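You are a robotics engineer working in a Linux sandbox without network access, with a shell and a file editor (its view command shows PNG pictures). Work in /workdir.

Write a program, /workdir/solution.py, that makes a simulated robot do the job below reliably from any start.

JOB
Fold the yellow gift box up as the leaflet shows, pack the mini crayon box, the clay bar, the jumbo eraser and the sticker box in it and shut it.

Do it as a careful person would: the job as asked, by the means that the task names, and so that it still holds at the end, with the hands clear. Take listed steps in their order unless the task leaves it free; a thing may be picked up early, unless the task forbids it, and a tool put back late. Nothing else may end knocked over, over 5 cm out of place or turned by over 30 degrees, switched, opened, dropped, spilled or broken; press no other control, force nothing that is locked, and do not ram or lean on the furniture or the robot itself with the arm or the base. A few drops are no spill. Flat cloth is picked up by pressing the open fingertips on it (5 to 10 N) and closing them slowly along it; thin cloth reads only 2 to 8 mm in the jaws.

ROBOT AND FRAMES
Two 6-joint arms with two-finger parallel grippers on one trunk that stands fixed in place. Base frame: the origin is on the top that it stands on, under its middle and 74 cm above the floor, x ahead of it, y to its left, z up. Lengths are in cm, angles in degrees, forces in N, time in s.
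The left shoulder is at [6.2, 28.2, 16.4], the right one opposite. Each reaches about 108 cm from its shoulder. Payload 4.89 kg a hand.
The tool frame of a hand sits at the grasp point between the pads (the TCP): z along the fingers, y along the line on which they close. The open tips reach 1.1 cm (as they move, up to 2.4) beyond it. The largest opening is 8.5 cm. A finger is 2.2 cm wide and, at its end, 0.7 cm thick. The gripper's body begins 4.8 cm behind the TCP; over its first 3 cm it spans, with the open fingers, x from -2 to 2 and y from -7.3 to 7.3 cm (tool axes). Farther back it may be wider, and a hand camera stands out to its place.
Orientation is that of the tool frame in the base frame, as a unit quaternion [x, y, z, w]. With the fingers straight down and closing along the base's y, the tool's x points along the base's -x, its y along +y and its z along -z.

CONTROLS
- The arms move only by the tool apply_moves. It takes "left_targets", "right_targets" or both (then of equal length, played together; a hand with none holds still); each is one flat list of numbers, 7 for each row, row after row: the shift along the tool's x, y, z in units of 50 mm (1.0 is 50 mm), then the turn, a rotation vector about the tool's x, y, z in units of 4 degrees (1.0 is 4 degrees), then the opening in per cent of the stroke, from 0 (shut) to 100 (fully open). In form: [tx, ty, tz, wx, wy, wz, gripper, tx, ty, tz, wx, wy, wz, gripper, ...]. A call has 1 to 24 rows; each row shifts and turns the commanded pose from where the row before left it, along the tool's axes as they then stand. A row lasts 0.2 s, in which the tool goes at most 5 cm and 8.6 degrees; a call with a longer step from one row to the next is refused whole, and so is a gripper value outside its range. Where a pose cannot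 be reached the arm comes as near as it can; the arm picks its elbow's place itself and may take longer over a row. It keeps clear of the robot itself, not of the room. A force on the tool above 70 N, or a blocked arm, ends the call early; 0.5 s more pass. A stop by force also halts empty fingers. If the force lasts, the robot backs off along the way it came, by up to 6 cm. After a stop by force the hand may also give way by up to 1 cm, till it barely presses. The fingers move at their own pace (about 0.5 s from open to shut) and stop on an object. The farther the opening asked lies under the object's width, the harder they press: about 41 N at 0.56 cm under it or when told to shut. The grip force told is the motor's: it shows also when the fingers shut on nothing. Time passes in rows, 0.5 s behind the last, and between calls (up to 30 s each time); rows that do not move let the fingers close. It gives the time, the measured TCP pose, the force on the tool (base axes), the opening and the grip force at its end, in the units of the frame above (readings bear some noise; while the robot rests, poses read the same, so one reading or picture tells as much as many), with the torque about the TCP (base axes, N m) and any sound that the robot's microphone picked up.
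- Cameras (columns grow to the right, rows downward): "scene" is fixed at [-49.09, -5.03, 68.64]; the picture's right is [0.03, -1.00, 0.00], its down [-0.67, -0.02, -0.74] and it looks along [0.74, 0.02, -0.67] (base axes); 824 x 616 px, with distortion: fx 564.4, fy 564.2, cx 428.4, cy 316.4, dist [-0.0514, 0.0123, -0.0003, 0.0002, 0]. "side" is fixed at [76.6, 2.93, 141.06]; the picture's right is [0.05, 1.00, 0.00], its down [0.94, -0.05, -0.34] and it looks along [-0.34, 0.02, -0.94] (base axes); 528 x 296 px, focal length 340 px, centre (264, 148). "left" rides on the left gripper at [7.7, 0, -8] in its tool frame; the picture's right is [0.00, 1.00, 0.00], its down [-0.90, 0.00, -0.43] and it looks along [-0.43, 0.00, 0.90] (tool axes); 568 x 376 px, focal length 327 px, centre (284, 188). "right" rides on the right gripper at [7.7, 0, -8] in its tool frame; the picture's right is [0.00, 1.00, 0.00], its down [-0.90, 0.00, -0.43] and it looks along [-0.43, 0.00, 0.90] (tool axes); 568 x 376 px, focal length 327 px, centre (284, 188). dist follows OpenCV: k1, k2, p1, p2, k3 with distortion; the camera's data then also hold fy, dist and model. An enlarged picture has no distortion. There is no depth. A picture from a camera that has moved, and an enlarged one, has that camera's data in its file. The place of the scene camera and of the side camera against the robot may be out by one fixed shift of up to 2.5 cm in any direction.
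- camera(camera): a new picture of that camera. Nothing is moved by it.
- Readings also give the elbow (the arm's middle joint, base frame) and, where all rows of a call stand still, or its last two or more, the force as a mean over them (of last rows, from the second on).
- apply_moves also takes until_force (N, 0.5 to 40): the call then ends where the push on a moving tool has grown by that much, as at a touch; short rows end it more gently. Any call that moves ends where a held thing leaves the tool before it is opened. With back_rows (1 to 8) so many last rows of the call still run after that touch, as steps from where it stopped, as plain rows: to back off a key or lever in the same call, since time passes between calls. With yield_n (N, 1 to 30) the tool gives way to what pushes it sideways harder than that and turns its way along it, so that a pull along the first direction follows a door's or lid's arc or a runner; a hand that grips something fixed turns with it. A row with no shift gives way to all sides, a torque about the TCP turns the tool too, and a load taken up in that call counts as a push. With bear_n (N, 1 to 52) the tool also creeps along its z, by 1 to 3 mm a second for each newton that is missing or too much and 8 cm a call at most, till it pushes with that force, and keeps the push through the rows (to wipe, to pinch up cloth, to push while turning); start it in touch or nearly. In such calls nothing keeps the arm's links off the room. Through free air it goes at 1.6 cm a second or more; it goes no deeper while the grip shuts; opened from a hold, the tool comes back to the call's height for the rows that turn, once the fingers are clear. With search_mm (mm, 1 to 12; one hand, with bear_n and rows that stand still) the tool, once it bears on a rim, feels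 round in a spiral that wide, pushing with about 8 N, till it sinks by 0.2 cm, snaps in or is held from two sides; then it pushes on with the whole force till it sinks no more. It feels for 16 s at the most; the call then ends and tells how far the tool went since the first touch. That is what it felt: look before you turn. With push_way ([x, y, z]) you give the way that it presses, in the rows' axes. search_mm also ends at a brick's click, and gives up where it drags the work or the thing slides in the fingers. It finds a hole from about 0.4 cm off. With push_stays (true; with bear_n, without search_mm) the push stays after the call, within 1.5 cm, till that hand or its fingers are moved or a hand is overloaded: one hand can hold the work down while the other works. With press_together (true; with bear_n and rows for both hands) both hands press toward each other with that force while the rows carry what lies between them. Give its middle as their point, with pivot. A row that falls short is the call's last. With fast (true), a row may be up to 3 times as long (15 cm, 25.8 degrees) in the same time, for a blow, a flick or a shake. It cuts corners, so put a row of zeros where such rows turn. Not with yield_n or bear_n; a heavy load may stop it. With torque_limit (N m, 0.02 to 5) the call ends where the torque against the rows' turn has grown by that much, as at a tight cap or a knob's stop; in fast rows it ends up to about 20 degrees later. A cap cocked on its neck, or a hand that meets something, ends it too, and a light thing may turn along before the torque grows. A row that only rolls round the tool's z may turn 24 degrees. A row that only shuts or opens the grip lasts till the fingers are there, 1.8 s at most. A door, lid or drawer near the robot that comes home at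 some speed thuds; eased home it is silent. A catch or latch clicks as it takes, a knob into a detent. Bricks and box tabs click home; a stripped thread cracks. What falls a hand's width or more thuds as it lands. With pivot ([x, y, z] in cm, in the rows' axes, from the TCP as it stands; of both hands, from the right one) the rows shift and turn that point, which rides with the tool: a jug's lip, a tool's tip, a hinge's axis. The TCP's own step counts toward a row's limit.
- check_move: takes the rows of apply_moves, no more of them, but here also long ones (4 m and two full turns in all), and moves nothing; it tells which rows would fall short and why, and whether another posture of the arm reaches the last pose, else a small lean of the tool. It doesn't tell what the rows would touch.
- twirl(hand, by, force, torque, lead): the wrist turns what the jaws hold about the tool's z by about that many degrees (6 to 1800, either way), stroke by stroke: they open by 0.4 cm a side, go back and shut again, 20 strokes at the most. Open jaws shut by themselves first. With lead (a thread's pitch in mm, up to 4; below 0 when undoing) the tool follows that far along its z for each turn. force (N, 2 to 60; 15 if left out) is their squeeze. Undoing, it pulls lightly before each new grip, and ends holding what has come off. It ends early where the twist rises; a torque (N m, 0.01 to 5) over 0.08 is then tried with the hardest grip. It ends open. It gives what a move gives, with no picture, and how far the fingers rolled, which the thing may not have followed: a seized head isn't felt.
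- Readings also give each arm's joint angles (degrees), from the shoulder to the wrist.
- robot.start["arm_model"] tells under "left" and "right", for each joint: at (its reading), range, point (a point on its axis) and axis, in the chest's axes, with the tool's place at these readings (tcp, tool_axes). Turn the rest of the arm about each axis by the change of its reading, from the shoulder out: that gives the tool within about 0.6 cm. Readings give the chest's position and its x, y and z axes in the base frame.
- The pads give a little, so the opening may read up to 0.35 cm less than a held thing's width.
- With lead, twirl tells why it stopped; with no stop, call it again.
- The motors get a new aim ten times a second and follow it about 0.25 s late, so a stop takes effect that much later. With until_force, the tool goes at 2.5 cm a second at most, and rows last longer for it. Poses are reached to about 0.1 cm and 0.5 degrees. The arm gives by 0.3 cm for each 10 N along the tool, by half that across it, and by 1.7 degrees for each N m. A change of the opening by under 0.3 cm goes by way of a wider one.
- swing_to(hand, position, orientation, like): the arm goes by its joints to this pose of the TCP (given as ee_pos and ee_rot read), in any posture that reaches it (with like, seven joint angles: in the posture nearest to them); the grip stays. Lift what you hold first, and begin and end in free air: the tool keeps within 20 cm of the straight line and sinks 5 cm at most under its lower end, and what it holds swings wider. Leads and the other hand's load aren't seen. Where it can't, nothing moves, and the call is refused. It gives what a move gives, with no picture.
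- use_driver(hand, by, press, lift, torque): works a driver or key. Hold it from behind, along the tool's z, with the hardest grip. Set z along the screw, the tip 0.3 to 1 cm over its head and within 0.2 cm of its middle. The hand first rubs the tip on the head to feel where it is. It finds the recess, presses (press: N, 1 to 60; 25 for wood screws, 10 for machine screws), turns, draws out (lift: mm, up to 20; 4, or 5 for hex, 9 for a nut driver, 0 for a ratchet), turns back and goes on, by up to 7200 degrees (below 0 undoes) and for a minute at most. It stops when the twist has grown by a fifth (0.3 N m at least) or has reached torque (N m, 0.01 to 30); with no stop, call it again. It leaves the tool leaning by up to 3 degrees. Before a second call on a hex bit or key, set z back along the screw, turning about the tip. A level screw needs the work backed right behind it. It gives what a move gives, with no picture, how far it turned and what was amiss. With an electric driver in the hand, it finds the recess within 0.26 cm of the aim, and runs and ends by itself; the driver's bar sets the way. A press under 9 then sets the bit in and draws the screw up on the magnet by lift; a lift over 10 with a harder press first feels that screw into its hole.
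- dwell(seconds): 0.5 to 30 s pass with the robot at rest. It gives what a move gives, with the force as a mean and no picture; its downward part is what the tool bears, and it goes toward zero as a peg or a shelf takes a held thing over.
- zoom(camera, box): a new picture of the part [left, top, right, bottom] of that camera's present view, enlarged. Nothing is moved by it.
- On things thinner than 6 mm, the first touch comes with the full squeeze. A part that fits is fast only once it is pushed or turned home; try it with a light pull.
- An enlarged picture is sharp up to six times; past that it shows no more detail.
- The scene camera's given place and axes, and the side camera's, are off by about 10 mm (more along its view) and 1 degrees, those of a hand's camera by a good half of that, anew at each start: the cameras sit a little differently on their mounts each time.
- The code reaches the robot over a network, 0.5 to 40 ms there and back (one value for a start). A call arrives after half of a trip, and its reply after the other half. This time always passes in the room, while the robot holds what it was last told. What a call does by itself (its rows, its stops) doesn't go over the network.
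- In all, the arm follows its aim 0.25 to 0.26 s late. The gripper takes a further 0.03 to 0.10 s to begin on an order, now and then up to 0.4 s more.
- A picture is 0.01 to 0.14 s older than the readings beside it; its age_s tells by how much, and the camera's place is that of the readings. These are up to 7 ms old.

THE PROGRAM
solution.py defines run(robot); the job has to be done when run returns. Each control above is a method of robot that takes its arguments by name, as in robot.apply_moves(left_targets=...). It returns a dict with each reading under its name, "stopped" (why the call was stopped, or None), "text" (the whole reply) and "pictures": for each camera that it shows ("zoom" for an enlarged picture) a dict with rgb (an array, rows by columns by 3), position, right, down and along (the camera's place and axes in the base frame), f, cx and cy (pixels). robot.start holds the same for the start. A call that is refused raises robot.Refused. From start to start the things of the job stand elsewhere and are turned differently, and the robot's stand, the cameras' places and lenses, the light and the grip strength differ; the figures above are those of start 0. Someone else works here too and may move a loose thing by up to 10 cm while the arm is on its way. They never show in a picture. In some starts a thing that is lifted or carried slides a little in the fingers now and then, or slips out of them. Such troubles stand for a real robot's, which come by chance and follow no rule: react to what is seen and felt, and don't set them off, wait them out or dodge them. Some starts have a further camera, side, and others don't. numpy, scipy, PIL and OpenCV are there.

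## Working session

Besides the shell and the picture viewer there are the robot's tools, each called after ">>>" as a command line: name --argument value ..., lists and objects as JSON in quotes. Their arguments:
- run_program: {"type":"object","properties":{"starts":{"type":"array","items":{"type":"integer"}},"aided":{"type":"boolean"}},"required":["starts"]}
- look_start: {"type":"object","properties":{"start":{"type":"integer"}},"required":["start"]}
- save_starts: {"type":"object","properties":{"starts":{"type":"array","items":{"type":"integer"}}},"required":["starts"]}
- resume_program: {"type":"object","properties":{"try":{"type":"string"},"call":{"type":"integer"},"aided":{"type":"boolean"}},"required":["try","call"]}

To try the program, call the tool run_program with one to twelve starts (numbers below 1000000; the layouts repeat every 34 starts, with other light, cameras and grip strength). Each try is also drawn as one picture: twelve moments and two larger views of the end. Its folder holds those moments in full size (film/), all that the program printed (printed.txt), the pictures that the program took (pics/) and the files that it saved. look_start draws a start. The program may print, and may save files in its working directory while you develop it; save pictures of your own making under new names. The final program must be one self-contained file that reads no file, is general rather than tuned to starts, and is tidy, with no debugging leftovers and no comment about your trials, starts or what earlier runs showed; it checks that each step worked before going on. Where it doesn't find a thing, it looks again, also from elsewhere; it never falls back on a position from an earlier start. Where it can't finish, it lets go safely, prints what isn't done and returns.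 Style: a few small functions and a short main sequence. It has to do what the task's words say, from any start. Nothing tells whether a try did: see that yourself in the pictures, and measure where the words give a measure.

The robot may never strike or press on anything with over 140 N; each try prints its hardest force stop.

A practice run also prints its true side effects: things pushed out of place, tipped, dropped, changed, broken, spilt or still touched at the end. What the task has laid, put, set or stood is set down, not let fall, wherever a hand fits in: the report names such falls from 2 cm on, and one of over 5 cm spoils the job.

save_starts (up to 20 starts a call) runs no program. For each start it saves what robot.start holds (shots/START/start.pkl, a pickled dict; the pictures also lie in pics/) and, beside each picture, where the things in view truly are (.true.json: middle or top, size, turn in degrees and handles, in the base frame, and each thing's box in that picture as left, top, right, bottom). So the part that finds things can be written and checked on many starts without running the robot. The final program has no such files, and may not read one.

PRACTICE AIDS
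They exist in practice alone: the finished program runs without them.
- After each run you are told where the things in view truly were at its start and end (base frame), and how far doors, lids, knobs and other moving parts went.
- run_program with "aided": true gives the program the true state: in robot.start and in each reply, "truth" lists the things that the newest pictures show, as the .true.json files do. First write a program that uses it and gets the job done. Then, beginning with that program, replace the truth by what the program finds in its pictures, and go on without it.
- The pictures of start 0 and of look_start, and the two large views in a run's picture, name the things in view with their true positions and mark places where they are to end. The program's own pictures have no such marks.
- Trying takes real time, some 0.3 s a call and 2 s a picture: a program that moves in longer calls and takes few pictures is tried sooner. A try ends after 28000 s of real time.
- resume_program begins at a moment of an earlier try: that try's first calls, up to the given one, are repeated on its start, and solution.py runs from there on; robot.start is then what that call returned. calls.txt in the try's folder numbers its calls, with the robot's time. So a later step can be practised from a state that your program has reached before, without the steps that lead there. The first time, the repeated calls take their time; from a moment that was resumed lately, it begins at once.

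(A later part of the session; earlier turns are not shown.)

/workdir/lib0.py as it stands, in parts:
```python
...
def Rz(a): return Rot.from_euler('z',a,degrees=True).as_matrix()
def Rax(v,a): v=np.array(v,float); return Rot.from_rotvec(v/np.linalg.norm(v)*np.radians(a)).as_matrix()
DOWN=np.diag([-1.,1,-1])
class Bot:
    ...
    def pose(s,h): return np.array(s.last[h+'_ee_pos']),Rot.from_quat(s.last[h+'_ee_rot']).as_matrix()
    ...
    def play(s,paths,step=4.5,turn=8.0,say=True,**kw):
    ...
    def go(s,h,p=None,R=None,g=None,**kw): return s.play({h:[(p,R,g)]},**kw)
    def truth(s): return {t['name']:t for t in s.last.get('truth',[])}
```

View /workdir/pics/t.png

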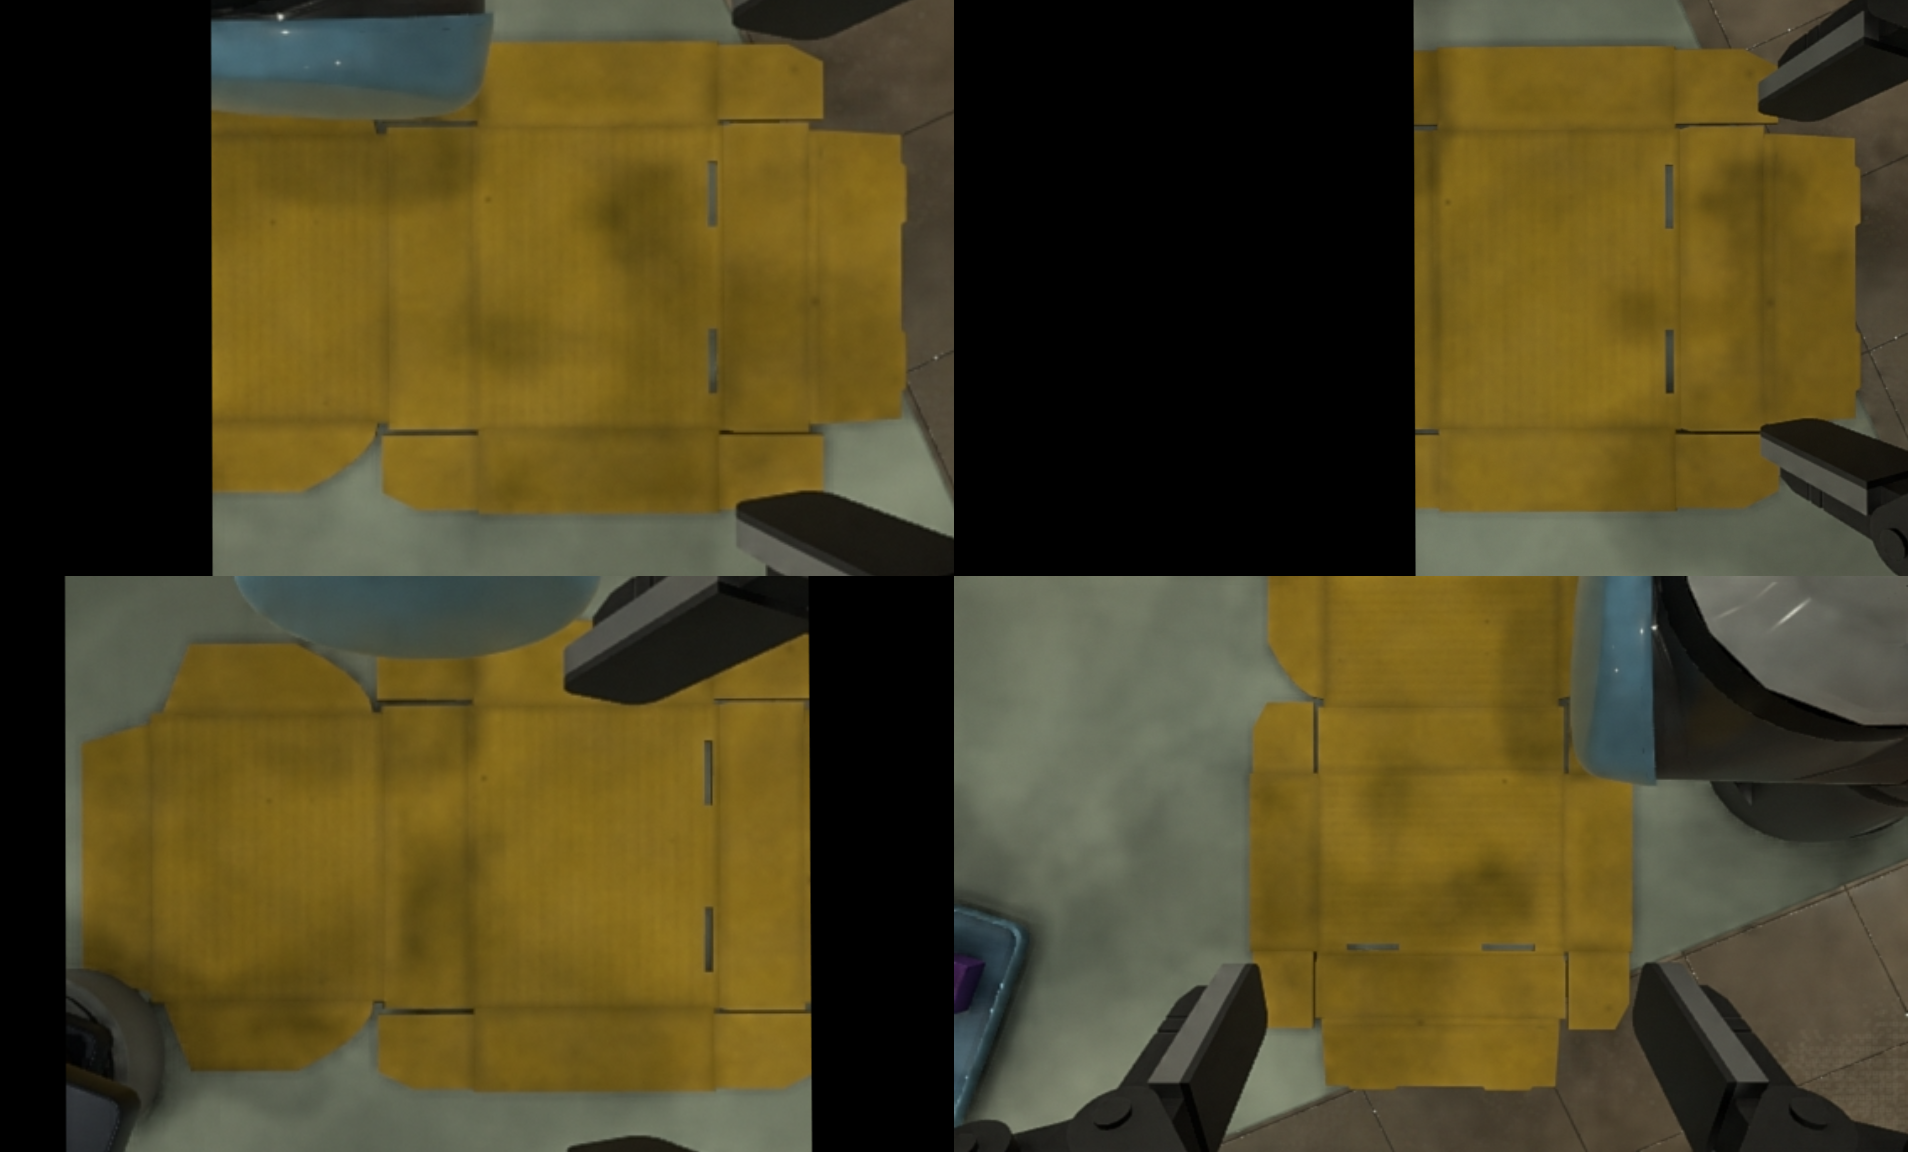

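```bash
cd /workdir
cat > solution.py <<'E'
exec(open('/workdir/lib0.py').read())
def box(b,c='side'):
    b.last=dict(b.last,**b.r.camera(camera=c)); t=b.truth()['yellow gift box']; print('box',t['centre'],t['yaw']-90,t['tilt'])
def run(robot):
    b=Bot(robot)
    R=Rz(10)@DOWN
    b.go('left',[55,45,32])
    b.go('right',[30,-15,12],R,0)
    b.go('right',[30,-15,4],R,0)
    b.go('right',[30,-15,1],R,0,until_force=3,step=0.3)
    b.go('right',b.pose('right')[0]+[0,0,0],R,0)
    b.go('right',b.pose('right')[0]+[0,0,0],R,0)
    b.go('right',[30,-15,6],R,0)
    b.go('right',[19,7,6],R,0)
    b.go('right',[19,7,3.4],R,0)
    b.go('right',[19,7,1],R,0,until_force=3,step=0.1)
    for i in range(3): b.go('right',b.cmd['right'][0]+[0,0,-0.1],R,0)
    box(b,'right')
    for i in range(4):
        b.go('right',b.cmd['right'][0]+[3,0.5,0],R,0,step=0.5)
        box(b,'right')
    b.go('right',b.cmd['right'][0]+[0,0,0],Rz(30)@DOWN,0)
    box(b,'right')
    b.go('right',b.cmd['right'][0]+[0,0,10])
    robot.camera(camera='scene')
E
```

```text
(no output)
```

>>> run_program --starts '[19]' --aided true

```text
start 19: the program ran to its end; ended at 27 s after 26 calls; force stops 0; side effects: none; picture: runs/008_start19/film.png
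truly, at the start (base frame, cm): yellow gift box middle [21.2, 7.2, 0.2], turned 100.0 degrees; mini crayon box middle [57.4, -4.0, 1.3], turned -68.0 degrees; yellow gift box inside top [21.0, 7.1, 0.3], turned 100.0 degrees; clay bar middle [60.8, -12.3, 1.3], turned -68.0 degrees; jumbo eraser middle [50.2, -6.9, 1.2], turned -68.0 degrees; sticker box middle [53.7, -15.2, 1.3], turned -68.0 degrees; blue goods tray middle [55.6, -9.5, 0.6], turned -68.0 degrees; yellow gift box inner wall middle [35.9, 9.9, 0.2], turned to 0.0 degrees (shut 90.0, open 0.0); yellow gift box wall top middle [33.3, 9.4, 0.2], turned to -0.0 degrees (shut 90.0, open 0.0); yellow gift box right front ear middle [28.8, 19.8, 0.2], turned to -0.0 degrees (shut 90.0, open 0.0); yellow gift box front wall middle [30.6, 8.9, 0.2], turned to -0.0 degrees (shut 90.0, open 0.0)
truly, at the end (base frame, cm): yellow gift box middle [28.6, 9.2, 0.2], turned 100.0 degrees; mini crayon box middle [57.4, -4.0, 1.3], turned -68.0 degrees; yellow gift box inside top [28.5, 9.2, 0.3], turned 100.0 degrees; clay bar middle [60.8, -12.3, 1.3], turned -68.0 degrees; jumbo eraser middle [50.2, -6.9, 1.2], turned -68.0 degrees; sticker box middle [53.7, -15.2, 1.3], turned -68.0 degrees; yellow gift box front wall middle [38.1, 10.9, 0.2], turned to 0.0 degrees (shut 90.0, open 0.0); yellow gift box wall top middle [40.8, 11.3, 0.2], turned to -0.0 degrees (shut 90.0, open 0.0); yellow gift box left side middle [30.6, -1.7, 0.2], turned to 0.1 degrees (shut 90.0, open 0.0); yellow gift box back wall middle [19.2, 7.5, 0.2], turned to 0.0 degrees (shut 90.0, open 0.0); yellow gift box right side middle [26.7, 20.1, 0.2], turned to 0.1 degrees (shut 90.0, open 0.0); yellow gift box inner wall middle [43.4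, 11.8, 0.2], turned to -0.0 degrees (shut 90.0, open 0.0); yellow gift box left front ear middle [40.2, 0.0, 0.2], turned to 0.0 degrees (shut 90.0, open 0.0); yellow gift box right front ear middle [36.3, 21.8, 0.2], turned to 0.0 degrees (shut 90.0, open 0.0); yellow gift box left back ear middle [21.2, -3.3, 0.2], turned to 0.2 degrees (shut 90.0, open 0.0); yellow gift box right back ear middle [17.3, 18.4, 0.2], turned to 0.2 degrees (shut 90.0, open 0.0)
truly, parts that move: yellow gift box inner wall turns from 90 (shut) to 0 (open) degrees: 0 at the start, 0 to 0 on the way, -0 at the end; yellow gift box wall top turns from 90 (shut) to 0 (open) degrees: -0 at the start, -0 to -0 on the way, -0 at the end; yellow gift box right front ear turns from 90 (shut) to 0 (open) degrees: -0 at the start, -0 to -0 on the way, 0 at the end; yellow gift box front wall turns from 90 (shut) to 0 (open) degrees: -0 at the start, -0 to -0 on the way, 0 at the end; yellow gift box left side turns from 90 (shut) to 0 (open) degrees: 0 at the start, 0 to 0.1 on the way, 0.1 at the end; yellow gift box left front ear turns from 90 (shut) to 0 (open) degrees: -0 at the start, -0 to -0 on the way, 0 at the end; yellow gift box left back ear turns from 90 (shut) to 0 (open) degrees: 0 at the start, 0 to 0.2 on the way, 0.2 at the end; yellow gift box left lid wing turns from 90 (shut) to 0 (open) degrees: 0 at the start, 0 to 0 on the way, 0 at the end
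t2 l p[54.85 45.05 32.23] err[-0.15  0.05  0.23] 0.4d F[-1.3 -0.4  0.1] gap 8.51  
t4 r p[ 29.96 -15.06  12.31] err[-0.04 -0.06  0.31] 0.4d F[0.8 0.1 0.6] gap 0.01  
t5 r p[ 30.1  -15.1    4.23] err[ 0.1  -0.1   0.23] 0.3d F[ 0.4 -0.5  0. ] gap 0.01  
t7 r p[ 29.99 -15.02   2.4 ] err[0. 0. 0.] 0.0d F[-0.1 -0.4  1.1] gap 0.01 stopped in row 7 (right hand): the force on the tool changed by as much as was asked; the commanded pose now lies on the row's line, as far along as the tool got 
t8 r p[ 30.   -14.91   2.38] err[ 0.01  0.11 -0.02] 0.2d F[-0.1  0.8  0.1] gap 0.01  
t9 r p[ 30.   -14.8    2.38] err[0.   0.11 0.  ] 0.2d F[ 0.4  0.2 -0.4] gap 0.01  
t9 r p[ 29.99 -14.99   6.07] err[-0.01  0.01  0.07] 0.2d F[ 0.9  0.3 -0.8] gap 0.01  
t11 r p[18.85  7.04  5.97] err[-0.15  0.04 -0.03] 0.3d F[ 0.4  0.5 -1.1] gap 0.01  
t12 r p[18.99  7.04  3.35] err[-0.01  0.04 -0.05] 0.2d F[ 0.  -0.4  0.1] gap 0.01  
t14 r p[19.08  7.09  2.7 ] err[0. 0. 0.] 0.0d F[-0.5  0.  -0.9] gap 0.01 stopped in row 10 (right hand): the force on the tool changed by as much as was asked; the commanded pose now lies on the row's line, as far along as the tool got 
t15 r p[19.08  7.09  2.69] err[0.   0.   0.09] 0.2d F[-0.9 -0.8  2.7] gap 0.01  
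t16 r p[19.08  7.09  2.69] err[0.   0.   0.19] 0.2d F[-1.4 -1.4  5.1] gap 0.01  
t17 r p[19.08  7.09  2.68] err[0.   0.   0.28] 0.2d F[-2.  -2.3  8.2] gap 0.01  
box [21.2, 7.2, 0.2] 10.0 0
t18 r p[21.96  7.6   2.67] err[-0.12  0.01  0.27] 0.4d F[-3.9 -0.4 10.6] gap 0.01  
box [23.0, 7.7, 0.2] 10.0 0
t20 r p[24.99  8.13  2.66] err[-0.09  0.04  0.26] 0.4d F[-4.  -0.6 10.7] gap 0.01  
box [24.8, 8.2, 0.2] 10.0 0
t22 r p[27.87  8.63  2.66] err[-0.21  0.04  0.26] 0.3d F[-5.2 -2.6 13.6] gap 0.01  
box [26.7, 8.7, 0.2] 10.0 0
t24 r p[30.85  9.12  2.68] err[-0.23  0.03  0.28] 0.3d F[-4.5 -1.2 11.6] gap 0.01  
box [28.6, 9.2, 0.2] 10.0 0
t25 r p[30.99  9.16  2.67] err[-0.09  0.07  0.27] 0.6d F[0.6 1.9 9.9] gap 0.01  
box [28.7, 9.2, 0.2] 10.0 0
t27 r p[30.97  8.98 12.56] err[-0.11 -0.11  0.16] 0.4d F[0.5 0.3 0.7] gap 0.01
```

```bash
cd /workdir; cat > solution.py <<'E'
exec(open('/workdir/lib0.py').read())
def run(robot):
    b=Bot(robot)
    b.go('left',[55,45,32],say=False)
    def probe(R,g,tag):
        b.go('right',[36,-18,8],R,g,say=False)
        b.go('right',[36,-18,4.5],R,g,say=False)
        b.go('right',[36,-18,-1],R,g,until_force=2,step=0.25,say=False)
        b.go('right',b.cmd['right'][0]+[0,0,-0.1],say=False)
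        p,Q=b.pose('right'); print(tag,'z',p[2],'n',Q[2],'F',b.last['right_ft_force'][2],'gap',b.last['right_finger_gap'])
        b.go('right',[36,-18,8],R,g,say=False)
    for g in (0,15,30,50,75,100): probe(DOWN,g,f'g{g}')
    for a in (10,20,30,45,60): probe(DOWN@Rax([1,0,0],a),0,f'x{a}')
    for a in (10,20,30,45,60,70): probe(DOWN@Rax([0,1,0],-a),0,f'y{-a}')
    for a in (10,20,30): probe(DOWN@Rax([0,1,0],a),0,f'y{a}')
    b.go('right',[45,0,15],Rz(0)@DOWN,0)
    R=np.array([[0,0,1.],[-1,0,0],[0,-1,0]]).T
    R=Rax([1,0,0],-50)@Rz(-90)@DOWN
    b.go('left',[45,17,22],R,100)
    robot.camera(camera='left')
    b.go('right',[45,0,15],Rz(-90)@DOWN,0)
    robot.camera(camera='left')
    b.go('right',[45,0,15],Rz(-90)@DOWN,50)
    robot.camera(camera='left')
E
```

```text
(no output)
```

>>> run_program --starts '[19]'

```text
start 19: the program ran to its end; ended at 138 s after 108 calls; force stops 0; side effects: none; picture: runs/009_start19/film.png
truly, at the start (base frame, cm): yellow gift box middle [21.2, 7.2, 0.2], turned 100.0 degrees; mini crayon box middle [57.4, -4.0, 1.3], turned -68.0 degrees; yellow gift box inside top [21.0, 7.1, 0.3], turned 100.0 degrees; clay bar middle [60.8, -12.3, 1.3], turned -68.0 degrees; jumbo eraser middle [50.2, -6.9, 1.2], turned -68.0 degrees; sticker box middle [53.7, -15.2, 1.3], turned -68.0 degrees; blue goods tray middle [55.6, -9.5, 0.6], turned -68.0 degrees; yellow gift box inner wall middle [35.9, 9.9, 0.2], turned to 0.0 degrees (shut 90.0, open 0.0); yellow gift box wall top middle [33.3, 9.4, 0.2], turned to -0.0 degrees (shut 90.0, open 0.0); yellow gift box right front ear middle [28.8, 19.8, 0.2], turned to -0.0 degrees (shut 90.0, open 0.0); yellow gift box front wall middle [30.6, 8.9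, 0.2], turned to -0.0 degrees (shut 90.0, open 0.0)
truly, at the end (base frame, cm): yellow gift box middle [21.2, 7.2, 0.2], turned 100.0 degrees; mini crayon box middle [57.4, -4.0, 1.3], turned -68.0 degrees; yellow gift box inside top [21.0, 7.1, 0.3], turned 100.0 degrees; clay bar middle [60.8, -12.3, 1.3], turned -68.0 degrees; jumbo eraser middle [50.2, -6.9, 1.2], turned -68.0 degrees; sticker box middle [53.7, -15.2, 1.3], turned -68.0 degrees; yellow gift box left front ear middle [32.8, -1.9, 0.2], turned to -0.0 degrees (shut 90.0, open 0.0); yellow gift box inner wall middle [35.9, 9.9, 0.2], turned to 0.0 degrees (shut 90.0, open 0.0); blue goods tray middle [55.6, -9.5, 0.6], turned -68.0 degrees; yellow gift box wall top middle [33.3, 9.4, 0.2], turned to -0.0 degrees (shut 90.0, open 0.0); yellow gift box front wall middle [30.6, 8.9, 0.2], turned to -0.0 degrees (shut 90.0, open 0.0); yellow gift box left side middle [23.2, -3.7, 0.2], turned to 0.0 degrees (shut 90.0, open 0.0); yellow gift box right front ear middle [28.8, 19.8, 0.2], turned to -0.0 degrees (shut 90.0, open 0.0); yellow gift box right side middle [19.2, 18.0, 0.2], turned to 0.0 degrees (shut 90.0, open 0.0); yellow gift box left back ear middle [13.8, -5.4, 0.2], turned to 0.0 degrees (shut 90.0, open 0.0); yellow gift box back wall middle [11.8, 5.4, 0.2], turned to -0.0 degrees (shut 90.0, open 0.0)
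truly, parts that move: yellow gift box inner wall turns from 90 (shut) to 0 (open) degrees: 0 at the start, 0 to 0 on the way, 0 at the end; yellow gift box wall top turns from 90 (shut) to 0 (open) degrees: -0 at the start, -0 to -0 on the way, -0 at the end; yellow gift box right front ear turns from 90 (shut) to 0 (open) degrees: -0 at the start, -0 to -0 on the way, -0 at the end; yellow gift box front wall turns from 90 (shut) to 0 (open) degrees: -0 at the start, -0 to -0 on the way, -0 at the end; yellow gift box left front ear turns from 90 (shut) to 0 (open) degrees: -0 at the start, -0 to -0 on the way, -0 at the end; yellow gift box left side turns from 90 (shut) to 0 (open) degrees: 0 at the start, 0 to 0 on the way, 0 at the end; yellow gift box left back ear turns from 90 (shut) to 0 (open) degrees: 0 at the start, 0 to 0 on the way, 0 at the end; yellow gift box back wall turns from 90 (shut) to 0 (open) degrees: -0 at the start, -0 to -0 on the way, -0 at the end
g0 z 2.39 n [ 0.  0. -1.] F 3.1 gap 0.02
g15 z 2.45 n [-0.  0. -1.] F 2.7 gap 1.27
g30 z 2.4 n [-0.   -0.01 -1.  ] F 3.2 gap 2.59
g50 z 2.22 n [ 0.  0. -1.] F 3.1 gap 4.3
g75 z 1.79 n [-0. -0. -1.] F 3.4 gap 6.4
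g100 z 1.1 n [-0.  0. -1.] F 2.9 gap 8.52
x10 z 2.41 n [-0.   -0.18 -0.98] F 2.5 gap 0.02
x20 z 2.38 n [-0.   -0.34 -0.94] F 2.7 gap 0.02
x30 z 2.28 n [ 0.   -0.5  -0.87] F 3.7 gap 0.02
x45 z 2.01 n [-0.   -0.71 -0.71] F 3.1 gap 0.02
x60 z 2.23 n [ 0.   -0.86 -0.5 ] F 2.1 gap 0.02
y-10 z 2.54 n [-0.17  0.   -0.99] F 2.4 gap 0.02
y-20 z 2.64 n [-0.34  0.   -0.94] F 3.3 gap 0.02
y-30 z 2.61 n [-0.51 -0.   -0.86] F 3.0 gap 0.02
y-45 z 2.47 n [-0.71  0.   -0.71] F 3.1 gap 0.02
y-60 z 6.83 n [-0.87  0.   -0.5 ] F -0.2 gap 0.02
y-70 z 7.48 n [-0.94  0.   -0.34] F -0.5 gap 0.02
y10 z 8.08 n [-0.93  0.   -0.37] F -0.6 gap 0.02
y20 z 2.62 n [ 0.34 -0.   -0.94] F 3.1 gap 0.02
y30 z 2.62 n [ 0.5   0.01 -0.86] F 3.6 gap 0.02
t130 r p[45.04 -0.01 14.87] err[ 0.04 -0.01 -0.13] 0.7d F[-0.2  0.3 -1.1] gap 0.02  
t133 l p[44.8  16.78 22.17] err[-0.2  -0.22  0.17] 0.2d F[-0.5 -0.5 -0.9] gap 8.51  
t136 r p[44.97  0.04 14.93] err[-0.03  0.04 -0.07] 0.3d F[-0.4 -0.3 -0.1] gap 0.02  
t138 r p[44.97  0.04 14.92] err[-0.03  0.04 -0.08] 0.3d F[0.5 0.4 0. ] gap 4.32
```

```bash
cd /workdir; python3 -c "
import cv2,glob,numpy as np
fs=sorted(glob.glob('runs/009_start19/pics/1*_left.png'))
cv2.imwrite('pics/t.png',np.hstack([cv2.imread(f) for f in fs]))"
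```

```text
(no output)
```

View /workdir/pics/t.png

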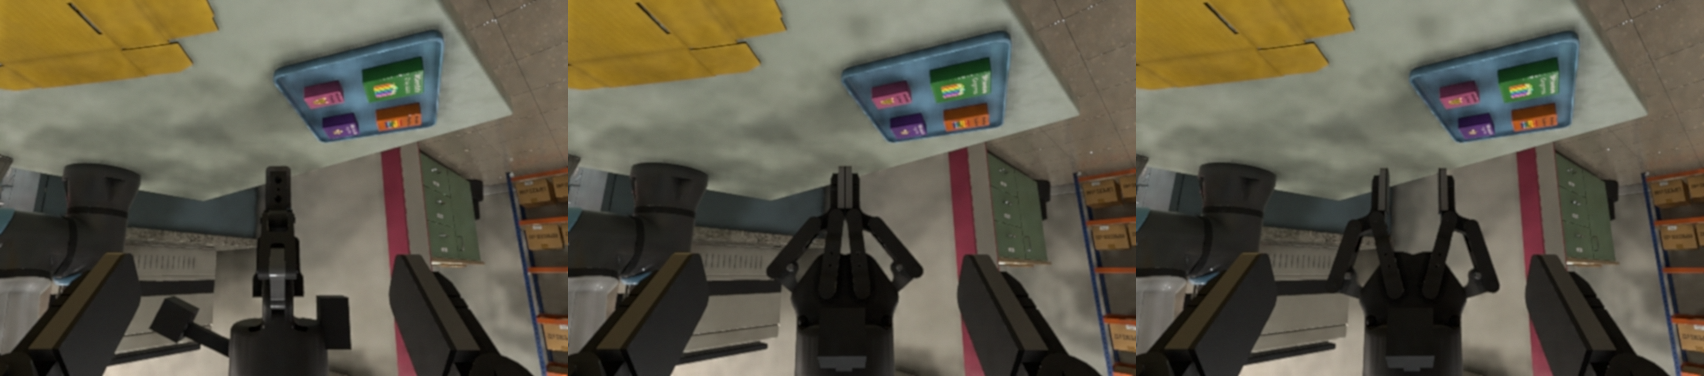

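```bash
cd /workdir
cat >> lib0.py <<'E'
def tiplen(g): return float(np.interp(g,[0,15,30,50,75,100],[2.39,2.45,2.4,2.22,1.79,1.1]))
def ori(yaw,lean_to=0,lean=0):
    """yaw: direction the camera looks to (tool -x); the hand's body leans toward direction lean_to"""
    a=np.radians(lean_to); return Rax([-np.sin(a),np.cos(a),0],lean)@Rz(yaw)@DOWN
class Fr:
    def __init__(s,b,x,y,a): s.b=b; s.o=np.array([x,y,0.]); s.a=a; s.M=Rz(a)
    def w(s,p,R,g=0,off=(0,0,0)):
        """waypoint with the tip point (plus tool-frame offset) at box-frame p"""
        R=s.M@R; return (s.o+s.M@np.array(p,float)-R@(np.array(off,float)+[0,0,tiplen(g)]),R,g)
    def go(s,h,p,R,g=0,off=(0,0,0),**kw): return s.b.play({h:[s.w(p,R,g,off)]},**kw)
    def tip(s,h,off=(0,0,0)):
        p,R=s.b.pose(h); return s.M.T@(p+R@(np.array(off,float)+[0,0,tiplen(s.b.grip[h])])-s.o)
    def F(s,h): return s.M.T@np.array(s.b.last[h+'_ft_force'])
SH={'left side':'Ls','right side':'Rs','left front ear':'Lfe','right front ear':'Rfe','left back ear':'Lbe','right back ear':'Rbe','front wall':'F','wall top':'T','inner wall':'I','back wall':'B','lid':'Lid','left lid wing':'Lw','right lid wing':'Rw'}
def state(b,cams=('scene',),tag='',zoom=None):
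    T={}
    for c in cams:
        r=b.r.zoom(camera=c,box=zoom) if zoom and c=='scene' else b.r.camera(camera=c)
        for t in r.get('truth',[]): T[t['name']]=t
    t=T.get('yellow gift box')
    print('##',tag,(t['centre'],t['yaw']-90,t['tilt']) if t else '',' '.join(f"{SH.get(k[16:],k[16:])}={v['now']:.0f}" for k,v in T.items() if 'now' in v and abs(v['now'])>0.6))
    return T
E
cat > solution.py <<'E'
exec(open('/workdir/lib0.py').read())
def run(robot):
    b=Bot(robot); f=Fr(b,28.7,9.2,10)
    RR=ori(90); RL=ori(-90,90,20)
    b.go('right',[31,-8,12],say=False)
    f.go('right',[0,-16,5],RR,say=False)
    f.go('left',[0,3,12],RL,say=False)
    f.go('left',[0,3,1.5],RL,say=False)
    f.go('left',[0,3,-1],RL,until_force=5,step=0.3)
    b.go('left',b.cmd['left'][0]+[0,0,-0.6])
    f.go('right',[0,-15.5,1],RR,say=False)
    f.go('right',[0,-15.5,-1],RR,until_force=2,step=0.2)
    z=f.tip('right')[2]+0.06
    o=(-1.1,0,0)
    f.go('right',[0,-14.2,z],RR,off=o)
    f.go('right',[0,-12.5,z],RR,off=o,until_force=3,step=0.1)
    v0=f.tip('right',o)[1]; print('edge',v0)
    Z=[250,200,560,430]
    def P(t,d=0.15):
        t=np.radians(t); return [0,v0+4.75-(4.75*np.cos(t)+.15*np.sin(t))+d,z+4.75*np.sin(t)]
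    for a0,a1 in ((0,10),(10,30),(30,60)):
        b.play({'right':[f.w(P(t),RR,0,o) for t in np.linspace(a0,a1,6)]})
        state(b,('right',),a1)
    for v in (-8.9,-7.5,-6.3):
        f.go('right',[0,v,2.8],RR,off=o,step=0.5)
        state(b,('right',),v)
        f.go('right',[0,-15,2.8],RR,off=o,step=1,say=False)
        state(b,('right',),'back')
    robot.dwell(seconds=10); state(b,('right','scene'),'later')
E
```

```text
(no output)
```

>>> resume_program --try "runs/008_start19" --call 25 --aided true

```text
start 19: the program ran to its end; ended at 74 s after 31 calls; force stops 0; side effects: kit box is still touched; picture: runs/010_start19/film.png
truly, at the start (base frame, cm): yellow gift box middle [21.2, 7.2, 0.2], turned 100.0 degrees; mini crayon box middle [57.4, -4.0, 1.3], turned -68.0 degrees; yellow gift box inside top [21.0, 7.1, 0.3], turned 100.0 degrees; clay bar middle [60.8, -12.3, 1.3], turned -68.0 degrees; jumbo eraser middle [50.2, -6.9, 1.2], turned -68.0 degrees; sticker box middle [53.7, -15.2, 1.3], turned -68.0 degrees; blue goods tray middle [55.6, -9.5, 0.6], turned -68.0 degrees; yellow gift box inner wall middle [35.9, 9.9, 0.2], turned to 0.0 degrees (shut 90.0, open 0.0); yellow gift box wall top middle [33.3, 9.4, 0.2], turned to -0.0 degrees (shut 90.0, open 0.0); yellow gift box right front ear middle [28.8, 19.8, 0.2], turned to -0.0 degrees (shut 90.0, open 0.0); yellow gift box front wall middle [30.6, 8.9, 0.2], turned to -0.0 degrees (shut 90.0, open 0.0)
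truly, at the end (base frame, cm): yellow gift box middle [28.6, 9.4, 0.2], turned 100.0 degrees; mini crayon box middle [57.4, -4.0, 1.3], turned -68.0 degrees; yellow gift box inside top [28.5, 9.4, 0.3], turned 100.0 degrees; clay bar middle [60.8, -12.3, 1.3], turned -68.0 degrees; jumbo eraser middle [50.2, -6.9, 1.2], turned -68.0 degrees; sticker box middle [53.7, -15.2, 1.3], turned -68.0 degrees; yellow gift box left side middle [30.6, -1.5, 0.2], turned to 0.3 degrees (shut 90.0, open 0.0); yellow gift box right side middle [26.6, 20.3, 0.2], turned to 0.1 degrees (shut 90.0, open 0.0); yellow gift box front wall middle [38.1, 11.1, 0.2], turned to 0.0 degrees (shut 90.0, open 0.0); yellow gift box back wall middle [19.2, 7.7, 0.2], turned to 0.0 degrees (shut 90.0, open 0.0); yellow gift box left back ear middle [21.2, -3.2, 0.2], turned to 0.2 degrees (shut 90.0, open 0.0); yellow gift box left front ear middle [40.2, 0.3, 0.2], turned to 0.0 degrees (shut 90.0, open 0.0); yellow gift box right back ear middle [17.3, 18.6, 0.2], turned to 0.2 degrees (shut 90.0, open 0.0); yellow gift box right front ear middle [36.2, 22.0, 0.2], turned to 0.0 degrees (shut 90.0, open 0.0); yellow gift box wall top middle [40.7, 11.6, 0.2], turned to -0.0 degrees (shut 90.0, open 0.0); yellow gift box inner wall middle [43.4, 12.1, 0.2], turned to -0.0 degrees (shut 90.0, open 0.0)
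truly, parts that move: yellow gift box inner wall turns from 90 (shut) to 0 (open) degrees: 0 at the start, 0 to 0 on the way, -0 at the end; yellow gift box wall top turns from 90 (shut) to 0 (open) degrees: -0 at the start, -0 to -0 on the way, -0 at the end; yellow gift box right front ear turns from 90 (shut) to 0 (open) degrees: -0 at the start, -0 to -0 on the way, 0 at the end; yellow gift box front wall turns from 90 (shut) to 0 (open) degrees: -0 at the start, -0 to -0 on the way, 0 at the end; yellow gift box left side turns from 90 (shut) to 0 (open) degrees: 0 at the start, 0 to 0.4 on the way, 0.3 at the end; yellow gift box left front ear turns from 90 (shut) to 0 (open) degrees: -0 at the start, -0 to -0 on the way, 0 at the end; yellow gift box left back ear turns from 90 (shut) to 0 (open) degrees: 0 at the start, 0 to 0.2 on the way, 0.2 at the end; yellow gift box left lid wing turns from 90 (shut) to 0 (open) degrees: 0 at the start, 0 to 0 on the way, 0 at the end
t36 l p[28.07 13.01  2.91] err[0. 0. 0.] 0.0d F[-0.1  0.3  0.2] gap 0.0 stopped in row 5 (left hand): the force on the tool changed by as much as was asked; the commanded pose now lies on the row's line, as far along as the tool got 
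t36 l p[28.05 13.    2.86] err[-0.02 -0.01  0.55] 0.3d F[-4.4  0.6 17.4] gap 0.0  
t39 r p[31.48 -5.97  2.39] err[0. 0. 0.] 0.0d F[-0.7 -0.5  0.6] gap 0.01 stopped in row 6 (right hand): the force on the tool changed by as much as was asked; the commanded pose now lies on the row's line, as far along as the tool got 
t40 r p[31.33 -5.86  2.38] err[-0.03  0.01 -0.07] 0.2d F[ 0.  -1.2  0.2] gap 0.01  
t42 r p[31.12 -5.08  2.39] err[0. 0. 0.] 0.0d F[-0.6 -0.9 -0.5] gap 0.01 stopped in row 10 (right hand): the force on the tool changed by as much as was asked; the commanded pose now lies on the row's line, as far along as the tool got 
edge -13.382693022983464
t44 r p[31.2  -4.9   3.27] err[ 0.02 -0.03 -0.  ] 0.4d F[ 0.   0.1 -0.2] gap 0.01  
## 10 ([28.6, 9.4, 0.2], 10.0, 0) 
t46 r p[31.16 -4.39  4.86] err[ 0.07 -0.03  0.03] 0.4d F[ 0.3 -0.3  0.4] gap 0.01  
## 30 ([28.6, 9.4, 0.2], 10.0, 0) 
t47 r p[30.84 -2.7   6.52] err[ 0.04  0.   -0.04] 0.4d F[0.5 0.  0.4] gap 0.01  
## 60 ([28.6, 9.4, 0.2], 10.0, 0) 
t49 r p[30.45 -0.62  5.11] err[ 0.01  0.03 -0.08] 0.4d F[0. 0. 1.] gap 0.01  
## -8.9 ([28.6, 9.4, 0.2], 10.0, 0) 
## back ([28.6, 9.4, 0.2], 10.0, 0) 
t54 r p[30.23  0.73  5.12] err[ 0.04 -0.   -0.07] 0.4d F[-0.6  0.3  0. ] gap 0.01  
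## -7.5 ([28.6, 9.4, 0.2], 10.0, 0) 
## back ([28.6, 9.4, 0.2], 10.0, 0) 
t61 r p[30.1   1.83  5.11] err[ 0.12 -0.08 -0.08] 0.4d F[ 0.  -0.1  0.1] gap 0.01  
## -6.3 ([28.6, 9.4, 0.2], 10.0, 0) 
## back ([28.6, 9.4, 0.2], 10.0, 0) 
## later ([28.6, 9.4, 0.2], 10.0, 0)
```

```bash
cd /workdir; cat > solution.py <<'E'
exec(open('/workdir/lib0.py').read())
def run(robot):
    b=Bot(robot); f=Fr(b,28.7,9.2,10)
    RR=ori(90); RL=ori(-90,90,20)
    b.go('right',[31,-8,12],say=False)
    f.go('right',[0,-16,5],RR,say=False)
    f.go('left',[0,3,12],RL,say=False)
    f.go('left',[0,3,1.5],RL,say=False)
    f.go('left',[0,3,-1],RL,until_force=5,step=0.3,say=False)
    b.go('left',b.cmd['left'][0]+[0,0,-1.0])
    o=(-1.1,0,0); z=0.03; v0=-13.4
    for push in (0.15,0.3,0.5):
        f.go('right',[0,v0-1,1.5],RR,off=o,say=False)
        f.go('right',[0,v0-0.3,z],RR,off=o)
        b.play({'right':[f.w([0,v0+a*push,z+h],RR,0,o) for a,h in ((0,0),(.5,0),(.8,0.2),(1,0.6),(1.3,1.0))]})
        T=state(b,('right',),push)
        if T['yellow gift box left side']['now']>5: break
        c=T['yellow gift box']['centre']; f=Fr(b,c[0],c[1],10)
    for v,zz in ((-11.8,1.5),(-10.5,2.5),(-8.9,2.8),(-7.5,2.8),(-6.3,2.5)):
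        f.go('right',[0,v,zz],RR,off=o,step=0.5)
        state(b,('right',),v)
        if v>-10:
            f.go('right',[0,-12,zz],RR,off=o,step=1,say=False)
            state(b,('right',),'back')
    robot.dwell(seconds=10); state(b,('right','scene'),'later')
E
```

```text
(no output)
```

>>> resume_program --try "runs/008_start19" --call 25 --aided true

```text
start 19: the program ran to its end; ended at 67 s after 33 calls; force stops 1, the hardest at 70 N; side effects: kit box is still touched; picture: runs/011_start19/film.png
truly, at the start (base frame, cm): yellow gift box middle [21.2, 7.2, 0.2], turned 100.0 degrees; mini crayon box middle [57.4, -4.0, 1.3], turned -68.0 degrees; yellow gift box inside top [21.0, 7.1, 0.3], turned 100.0 degrees; clay bar middle [60.8, -12.3, 1.3], turned -68.0 degrees; jumbo eraser middle [50.2, -6.9, 1.2], turned -68.0 degrees; sticker box middle [53.7, -15.2, 1.3], turned -68.0 degrees; blue goods tray middle [55.6, -9.5, 0.6], turned -68.0 degrees; yellow gift box inner wall middle [35.9, 9.9, 0.2], turned to 0.0 degrees (shut 90.0, open 0.0); yellow gift box wall top middle [33.3, 9.4, 0.2], turned to -0.0 degrees (shut 90.0, open 0.0); yellow gift box right front ear middle [28.8, 19.8, 0.2], turned to -0.0 degrees (shut 90.0, open 0.0); yellow gift box front wall middle [30.6, 8.9, 0.2], turned to -0.0 degrees (shut 90.0, open 0.0)
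truly, at the end (base frame, cm): yellow gift box middle [28.5, 10.0, 0.2], turned 100.0 degrees; mini crayon box middle [57.4, -4.0, 1.3], turned -68.0 degrees; yellow gift box inside top [28.3, 10.0, 0.3], turned 100.0 degrees; clay bar middle [60.8, -12.3, 1.3], turned -68.0 degrees; jumbo eraser middle [50.2, -6.9, 1.2], turned -68.0 degrees; sticker box middle [53.7, -15.2, 1.3], turned -68.0 degrees; yellow gift box left side middle [30.4, -0.9, 0.2], turned to 0.1 degrees (shut 90.0, open 0.0); yellow gift box right side middle [26.5, 20.9, 0.2], turned to 0.9 degrees (shut 90.0, open 0.0); yellow gift box front wall middle [37.9, 11.7, 0.2], turned to 0.2 degrees (shut 90.0, open 0.0); yellow gift box back wall middle [19.0, 8.4, 0.2], turned to 0.0 degrees (shut 90.0, open 0.0); yellow gift box left back ear middle [21.0, -2.5, 0.2], turned to 0.2 degrees (shut 90.0, open 0.0); yellow gift box left front ear middle [40.0, 0.8, 0.2], turned to 0.0 degrees (shut 90.0, open 0.0); yellow gift box right front ear middle [36.1, 22.6, 0.2], turned to 0.0 degrees (shut 90.0, open 0.0); yellow gift box wall top middle [40.6, 12.2, 0.2], turned to -0.0 degrees (shut 90.0, open 0.0); yellow gift box right back ear middle [17.2, 19.2, 0.2], turned to 0.2 degrees (shut 90.0, open 0.0); yellow gift box inner wall middle [43.2, 12.6, 0.2], turned to -0.0 degrees (shut 90.0, open 0.0)
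truly, parts that move: yellow gift box inner wall turns from 90 (shut) to 0 (open) degrees: 0 at the start, 0 to 0 on the way, -0 at the end; yellow gift box wall top turns from 90 (shut) to 0 (open) degrees: -0 at the start, -0 to -0 on the way, -0 at the end; yellow gift box right front ear turns from 90 (shut) to 0 (open) degrees: -0 at the start, -0 to -0 on the way, 0 at the end; yellow gift box front wall turns from 90 (shut) to 0 (open) degrees: -0 at the start, -0 to 0.2 on the way, 0.2 at the end; yellow gift box left side turns from 90 (shut) to 0 (open) degrees: 0.1 at the start, 0.1 to 6.9 on the way, 0.1 at the end; yellow gift box back wall turns from 90 (shut) to 0 (open) degrees: 0 at the start, 0 to 0.3 on the way, 0 at the end; yellow gift box right side turns from 90 (shut) to 0 (open) degrees: 0.1 at the start, 0.1 to 1 on the way, 0.9 at the end; yellow gift box left front ear turns from 90 (shut) to 0 (open) degrees: 0 at the start, 0 to 0 on the way, 0 at the end
t36 l p[28.07 12.98  2.85] err[ 0.   -0.03  0.94] 0.4d F[-2.7  2.  30.3] gap 0.0  
t38 r p[31.32 -5.36  2.4 ] err[0. 0. 0.] 0.0d F[-1.  -0.2  0. ] gap 0.01 stopped in row 1 (right hand): the force on the tool passed its limit at 70 N (the readings are from after the stop); the commanded pose is now the measured one 
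t40 r p[31.23 -4.81  3.39] err[ 0.05  0.08 -0.03] 0.2d F[-0.5  0.5 -0.7] gap 0.01  
## 0.15 ([28.6, 9.3, 0.2], 10.0, 0) 
t41 r p[31.16 -5.33  2.38] err[-0.01 -0.05 -0.04] 0.2d F[0.8 0.6 0.6] gap 0.01  
t43 r p[31.05 -4.74  3.39] err[-0.   -0.14 -0.03] 0.4d F[ 1.  -3.7 -0.7] gap 0.01  
## 0.3 ([28.5, 9.5, 0.3], 10.0, 1) Ls=7 Rs=1
t44 r p[30.91 -3.45  3.91] err[ 0.07 -0.05  0.02] 0.2d F[ 0.5 -0.7 -0.1] gap 0.01  
## -11.8 ([28.5, 10.0, 0.2], 10.0, 0) Rs=1
t45 r p[30.58 -2.1   4.84] err[-0.03  0.02 -0.05] 0.2d F[0.1 0.8 0.9] gap 0.01  
## -10.5 ([28.5, 10.0, 0.2], 10.0, 0) Rs=1
t46 r p[30.31 -0.56  5.1 ] err[-0.03 -0.01 -0.09] 0.2d F[ 0.  -0.1 -0.2] gap 0.01  
## -8.9 ([28.5, 10.0, 0.2], 10.0, 0) Rs=1
## back ([28.5, 10.0, 0.2], 10.0, 0) Rs=1
t50 r p[30.07  0.83  5.13] err[-0.02 -0.   -0.06] 0.2d F[0.  0.3 0.4] gap 0.01  
## -7.5 ([28.5, 10.0, 0.2], 10.0, 0) Rs=1
## back ([28.5, 10.0, 0.2], 10.0, 0) Rs=1
t55 r p[30.01  2.1   4.92] err[0.13 0.09 0.03] 0.2d F[0.3 0.2 0. ] gap 0.01  
## -6.3 ([28.5, 10.0, 0.2], 10.0, 0) Rs=1
## back ([28.5, 10.0, 0.2], 10.0, 0) Rs=1
## later ([28.5, 10.0, 0.2], 10.0, 0) Rs=1
```

```bash
cd /workdir; cat > solution.py <<'E'
exec(open('/workdir/lib0.py').read())
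def run(robot):
    b=Bot(robot); f=Fr(b,28.7,9.2,10)
    RR=ori(90); RL=ori(-90,90,25)
    b.go('right',[31,-8,12],say=False)
    f.go('right',[0,-16,5],RR,say=False)
    f.go('left',[0,-2,12],RL,say=False)
    f.go('left',[0,-2,1.8],RL,say=False)
    f.go('left',[0,-2,-1],RL,until_force=5,step=0.3,say=False)
    b.go('left',b.cmd['left'][0]+[0,0,-1.0])
    o=(-1.1,0,0); v0=-13.4
    f.go('right',[0,v0-0.4,1],RR,off=o,say=False)
    f.go('right',[0,v0-0.4,-1],RR,off=o,until_force=2,step=0.2,say=False)
    z=0.06
    f.go('right',[0,v0-0.2,z],RR,off=o)
    def P(t,d=0.0):
        t=np.radians(t); return [0,v0+4.75-(4.75*np.cos(t)+.15*np.sin(t))+d,z+4.75*np.sin(t)]
    b.play({'right':[f.w(P(t,-0.2),RR,0,o) for t in [0,0,0,0,2,4,7,10,14,18,22,26,30]]},bear_n=5,push_way=[-1,0,0])
    print(b.last['text'].split('right_elbow')[1][:400]); print(f.tip('right',o))
    T=state(b,('right',),'arc')
    b.play({'right':[f.w(P(t,0.2),RR,0,o) for t in [35,40,45,50,55,60]]})
    T=state(b,('right',),'arc')
    def mean(): 
        r=robot.dwell(seconds=3); print('   F',f.M.T@r['right_ft_force'])
    mean()
    for v,zz in ((-10.5,3.0),(-8.9,2.8),(-7.5,2.8),(-6.3,2.3)):
        f.go('right',[0,v,zz],RR,off=o,step=0.5,say=False); mean()
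        state(b,('right',),v)
        if v>-10:
            f.go('right',[0,-12.5,1.5],RR,off=o,step=1,say=False)
            state(b,('right',),'back')
    robot.dwell(seconds=10); state(b,('right','scene'),'later')
E
```

```text
(no output)
```

>>> resume_program --try "runs/008_start19" --call 25 --aided true

```text
start 19: the program ran to its end; ended at 86 s after 35 calls; force stops 0; side effects: kit box is still touched; picture: runs/012_start19/film.png
truly, at the start (base frame, cm): yellow gift box middle [21.2, 7.2, 0.2], turned 100.0 degrees; mini crayon box middle [57.4, -4.0, 1.3], turned -68.0 degrees; yellow gift box inside top [21.0, 7.1, 0.3], turned 100.0 degrees; clay bar middle [60.8, -12.3, 1.3], turned -68.0 degrees; jumbo eraser middle [50.2, -6.9, 1.2], turned -68.0 degrees; sticker box middle [53.7, -15.2, 1.3], turned -68.0 degrees; blue goods tray middle [55.6, -9.5, 0.6], turned -68.0 degrees; yellow gift box inner wall middle [35.9, 9.9, 0.2], turned to 0.0 degrees (shut 90.0, open 0.0); yellow gift box wall top middle [33.3, 9.4, 0.2], turned to -0.0 degrees (shut 90.0, open 0.0); yellow gift box right front ear middle [28.8, 19.8, 0.2], turned to -0.0 degrees (shut 90.0, open 0.0); yellow gift box front wall middle [30.6, 8.9, 0.2], turned to -0.0 degrees (shut 90.0, open 0.0)
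truly, at the end (base frame, cm): yellow gift box middle [28.6, 9.4, 0.2], turned 100.0 degrees; mini crayon box middle [57.4, -4.0, 1.3], turned -68.0 degrees; yellow gift box inside top [28.5, 9.3, 0.3], turned 100.0 degrees; clay bar middle [60.8, -12.3, 1.3], turned -68.0 degrees; jumbo eraser middle [50.2, -6.9, 1.2], turned -68.0 degrees; sticker box middle [53.7, -15.2, 1.3], turned -68.0 degrees; yellow gift box left side middle [30.6, -1.5, 0.2], turned to 0.9 degrees (shut 90.0, open 0.0); yellow gift box front wall middle [38.0, 11.1, 0.2], turned to -0.0 degrees (shut 90.0, open 0.0); yellow gift box back wall middle [19.2, 7.7, 0.2], turned to 0.0 degrees (shut 90.0, open 0.0); yellow gift box left back ear middle [21.2, -3.2, 0.2], turned to 0.2 degrees (shut 90.0, open 0.0); yellow gift box left front ear middle [40.2, 0.2, 0.2], turned to 0.0 degrees (shut 90.0, open 0.0); yellow gift box right side middle [26.7, 20.3, 0.2], turned to 0.1 degrees (shut 90.0, open 0.0); yellow gift box wall top middle [40.7, 11.6, 0.2], turned to -0.0 degrees (shut 90.0, open 0.0); yellow gift box inner wall middle [43.4, 12.0, 0.2], turned to -0.0 degrees (shut 90.0, open 0.0); yellow gift box right back ear middle [17.3, 18.6, 0.2], turned to 0.2 degrees (shut 90.0, open 0.0); yellow gift box right front ear middle [36.2, 22.0, 0.2], turned to 0.0 degrees (shut 90.0, open 0.0)
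truly, parts that move: yellow gift box inner wall turns from 90 (shut) to 0 (open) degrees: 0 at the start, 0 to 0 on the way, -0 at the end; yellow gift box wall top turns from 90 (shut) to 0 (open) degrees: -0 at the start, -0 to -0 on the way, -0 at the end; yellow gift box right front ear turns from 90 (shut) to 0 (open) degrees: -0 at the start, -0 to -0 on the way, 0 at the end; yellow gift box front wall turns from 90 (shut) to 0 (open) degrees: -0 at the start, -0 to -0 on the way, -0 at the end; yellow gift box left side turns from 90 (shut) to 0 (open) degrees: 0.1 at the start, 0.1 to 0.9 on the way, 0.9 at the end; yellow gift box back wall turns from 90 (shut) to 0 (open) degrees: 0 at the start, 0 to 0.1 on the way, 0 at the end; yellow gift box right side turns from 90 (shut) to 0 (open) degrees: 0.1 at the start, 0.1 to 0.1 on the way, 0.1 at the end; yellow gift box left front ear turns from 90 (shut) to 0 (open) degrees: 0 at the start, 0 to 0 on the way, 0 at the end
t36 l p[28.9   8.28  2.86] err[ 0.   -0.01  0.95] 0.7d F[-1.3  1.5 29.8] gap 0.0  
t40 r p[31.28 -5.33  2.37] err[ 0.03 -0.05 -0.08] 0.2d F[-0.5 -0.7 -0.5] gap 0.01  
t43 r p[30.97 -3.77  4.74] err[0. 0. 0.] 0.0d F[-0.3  0.  -0.8] gap 0.01  
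: [11.19, -36.57, 58.04]
right joints allow a turn about the tool's z of: [230.0, -110.0]
chest position: [0.0, -0.01, 16.42]
chest axes: [[1.0, 0.0, 0.0], [0.0, 1.0, 0.0], [0.0, 0.0, 1.0]]
[ -0.02 -12.07   2.35]
## arc ([28.6, 9.4, 0.2], 10.0, 0) Ls=1
t44 r p[30.84 -2.69  6.56] err[ 0.05 -0.02 -0.  ] 0.1d F[ 0.  -0.1 -0.4] gap 0.01  
## arc ([28.6, 9.4, 0.2], 10.0, 0) Ls=1
   F [0.05 0.3  0.6 ]
   F [ 0.79  0.47 -0.1 ]
## -10.5 ([28.6, 9.4, 0.2], 10.0, 0) Ls=1
   F [-0.1   0.02 -0.1 ]
## -8.9 ([28.6, 9.4, 0.2], 10.0, 0) Ls=1
## back ([28.6, 9.4, 0.2], 10.0, 0) Ls=1
   F [0.21 0.06 0.4 ]
## -7.5 ([28.6, 9.4, 0.2], 10.0, 0) Ls=1
## back ([28.6, 9.4, 0.2], 10.0, 0) Ls=1
   F [ 0.08 -0.12  0.  ]
## -6.3 ([28.6, 9.4, 0.2], 10.0, 0) Ls=1
## back ([28.6, 9.4, 0.2], 10.0, 0) Ls=1
## later ([28.6, 9.4, 0.2], 10.0, 0) Ls=1
```

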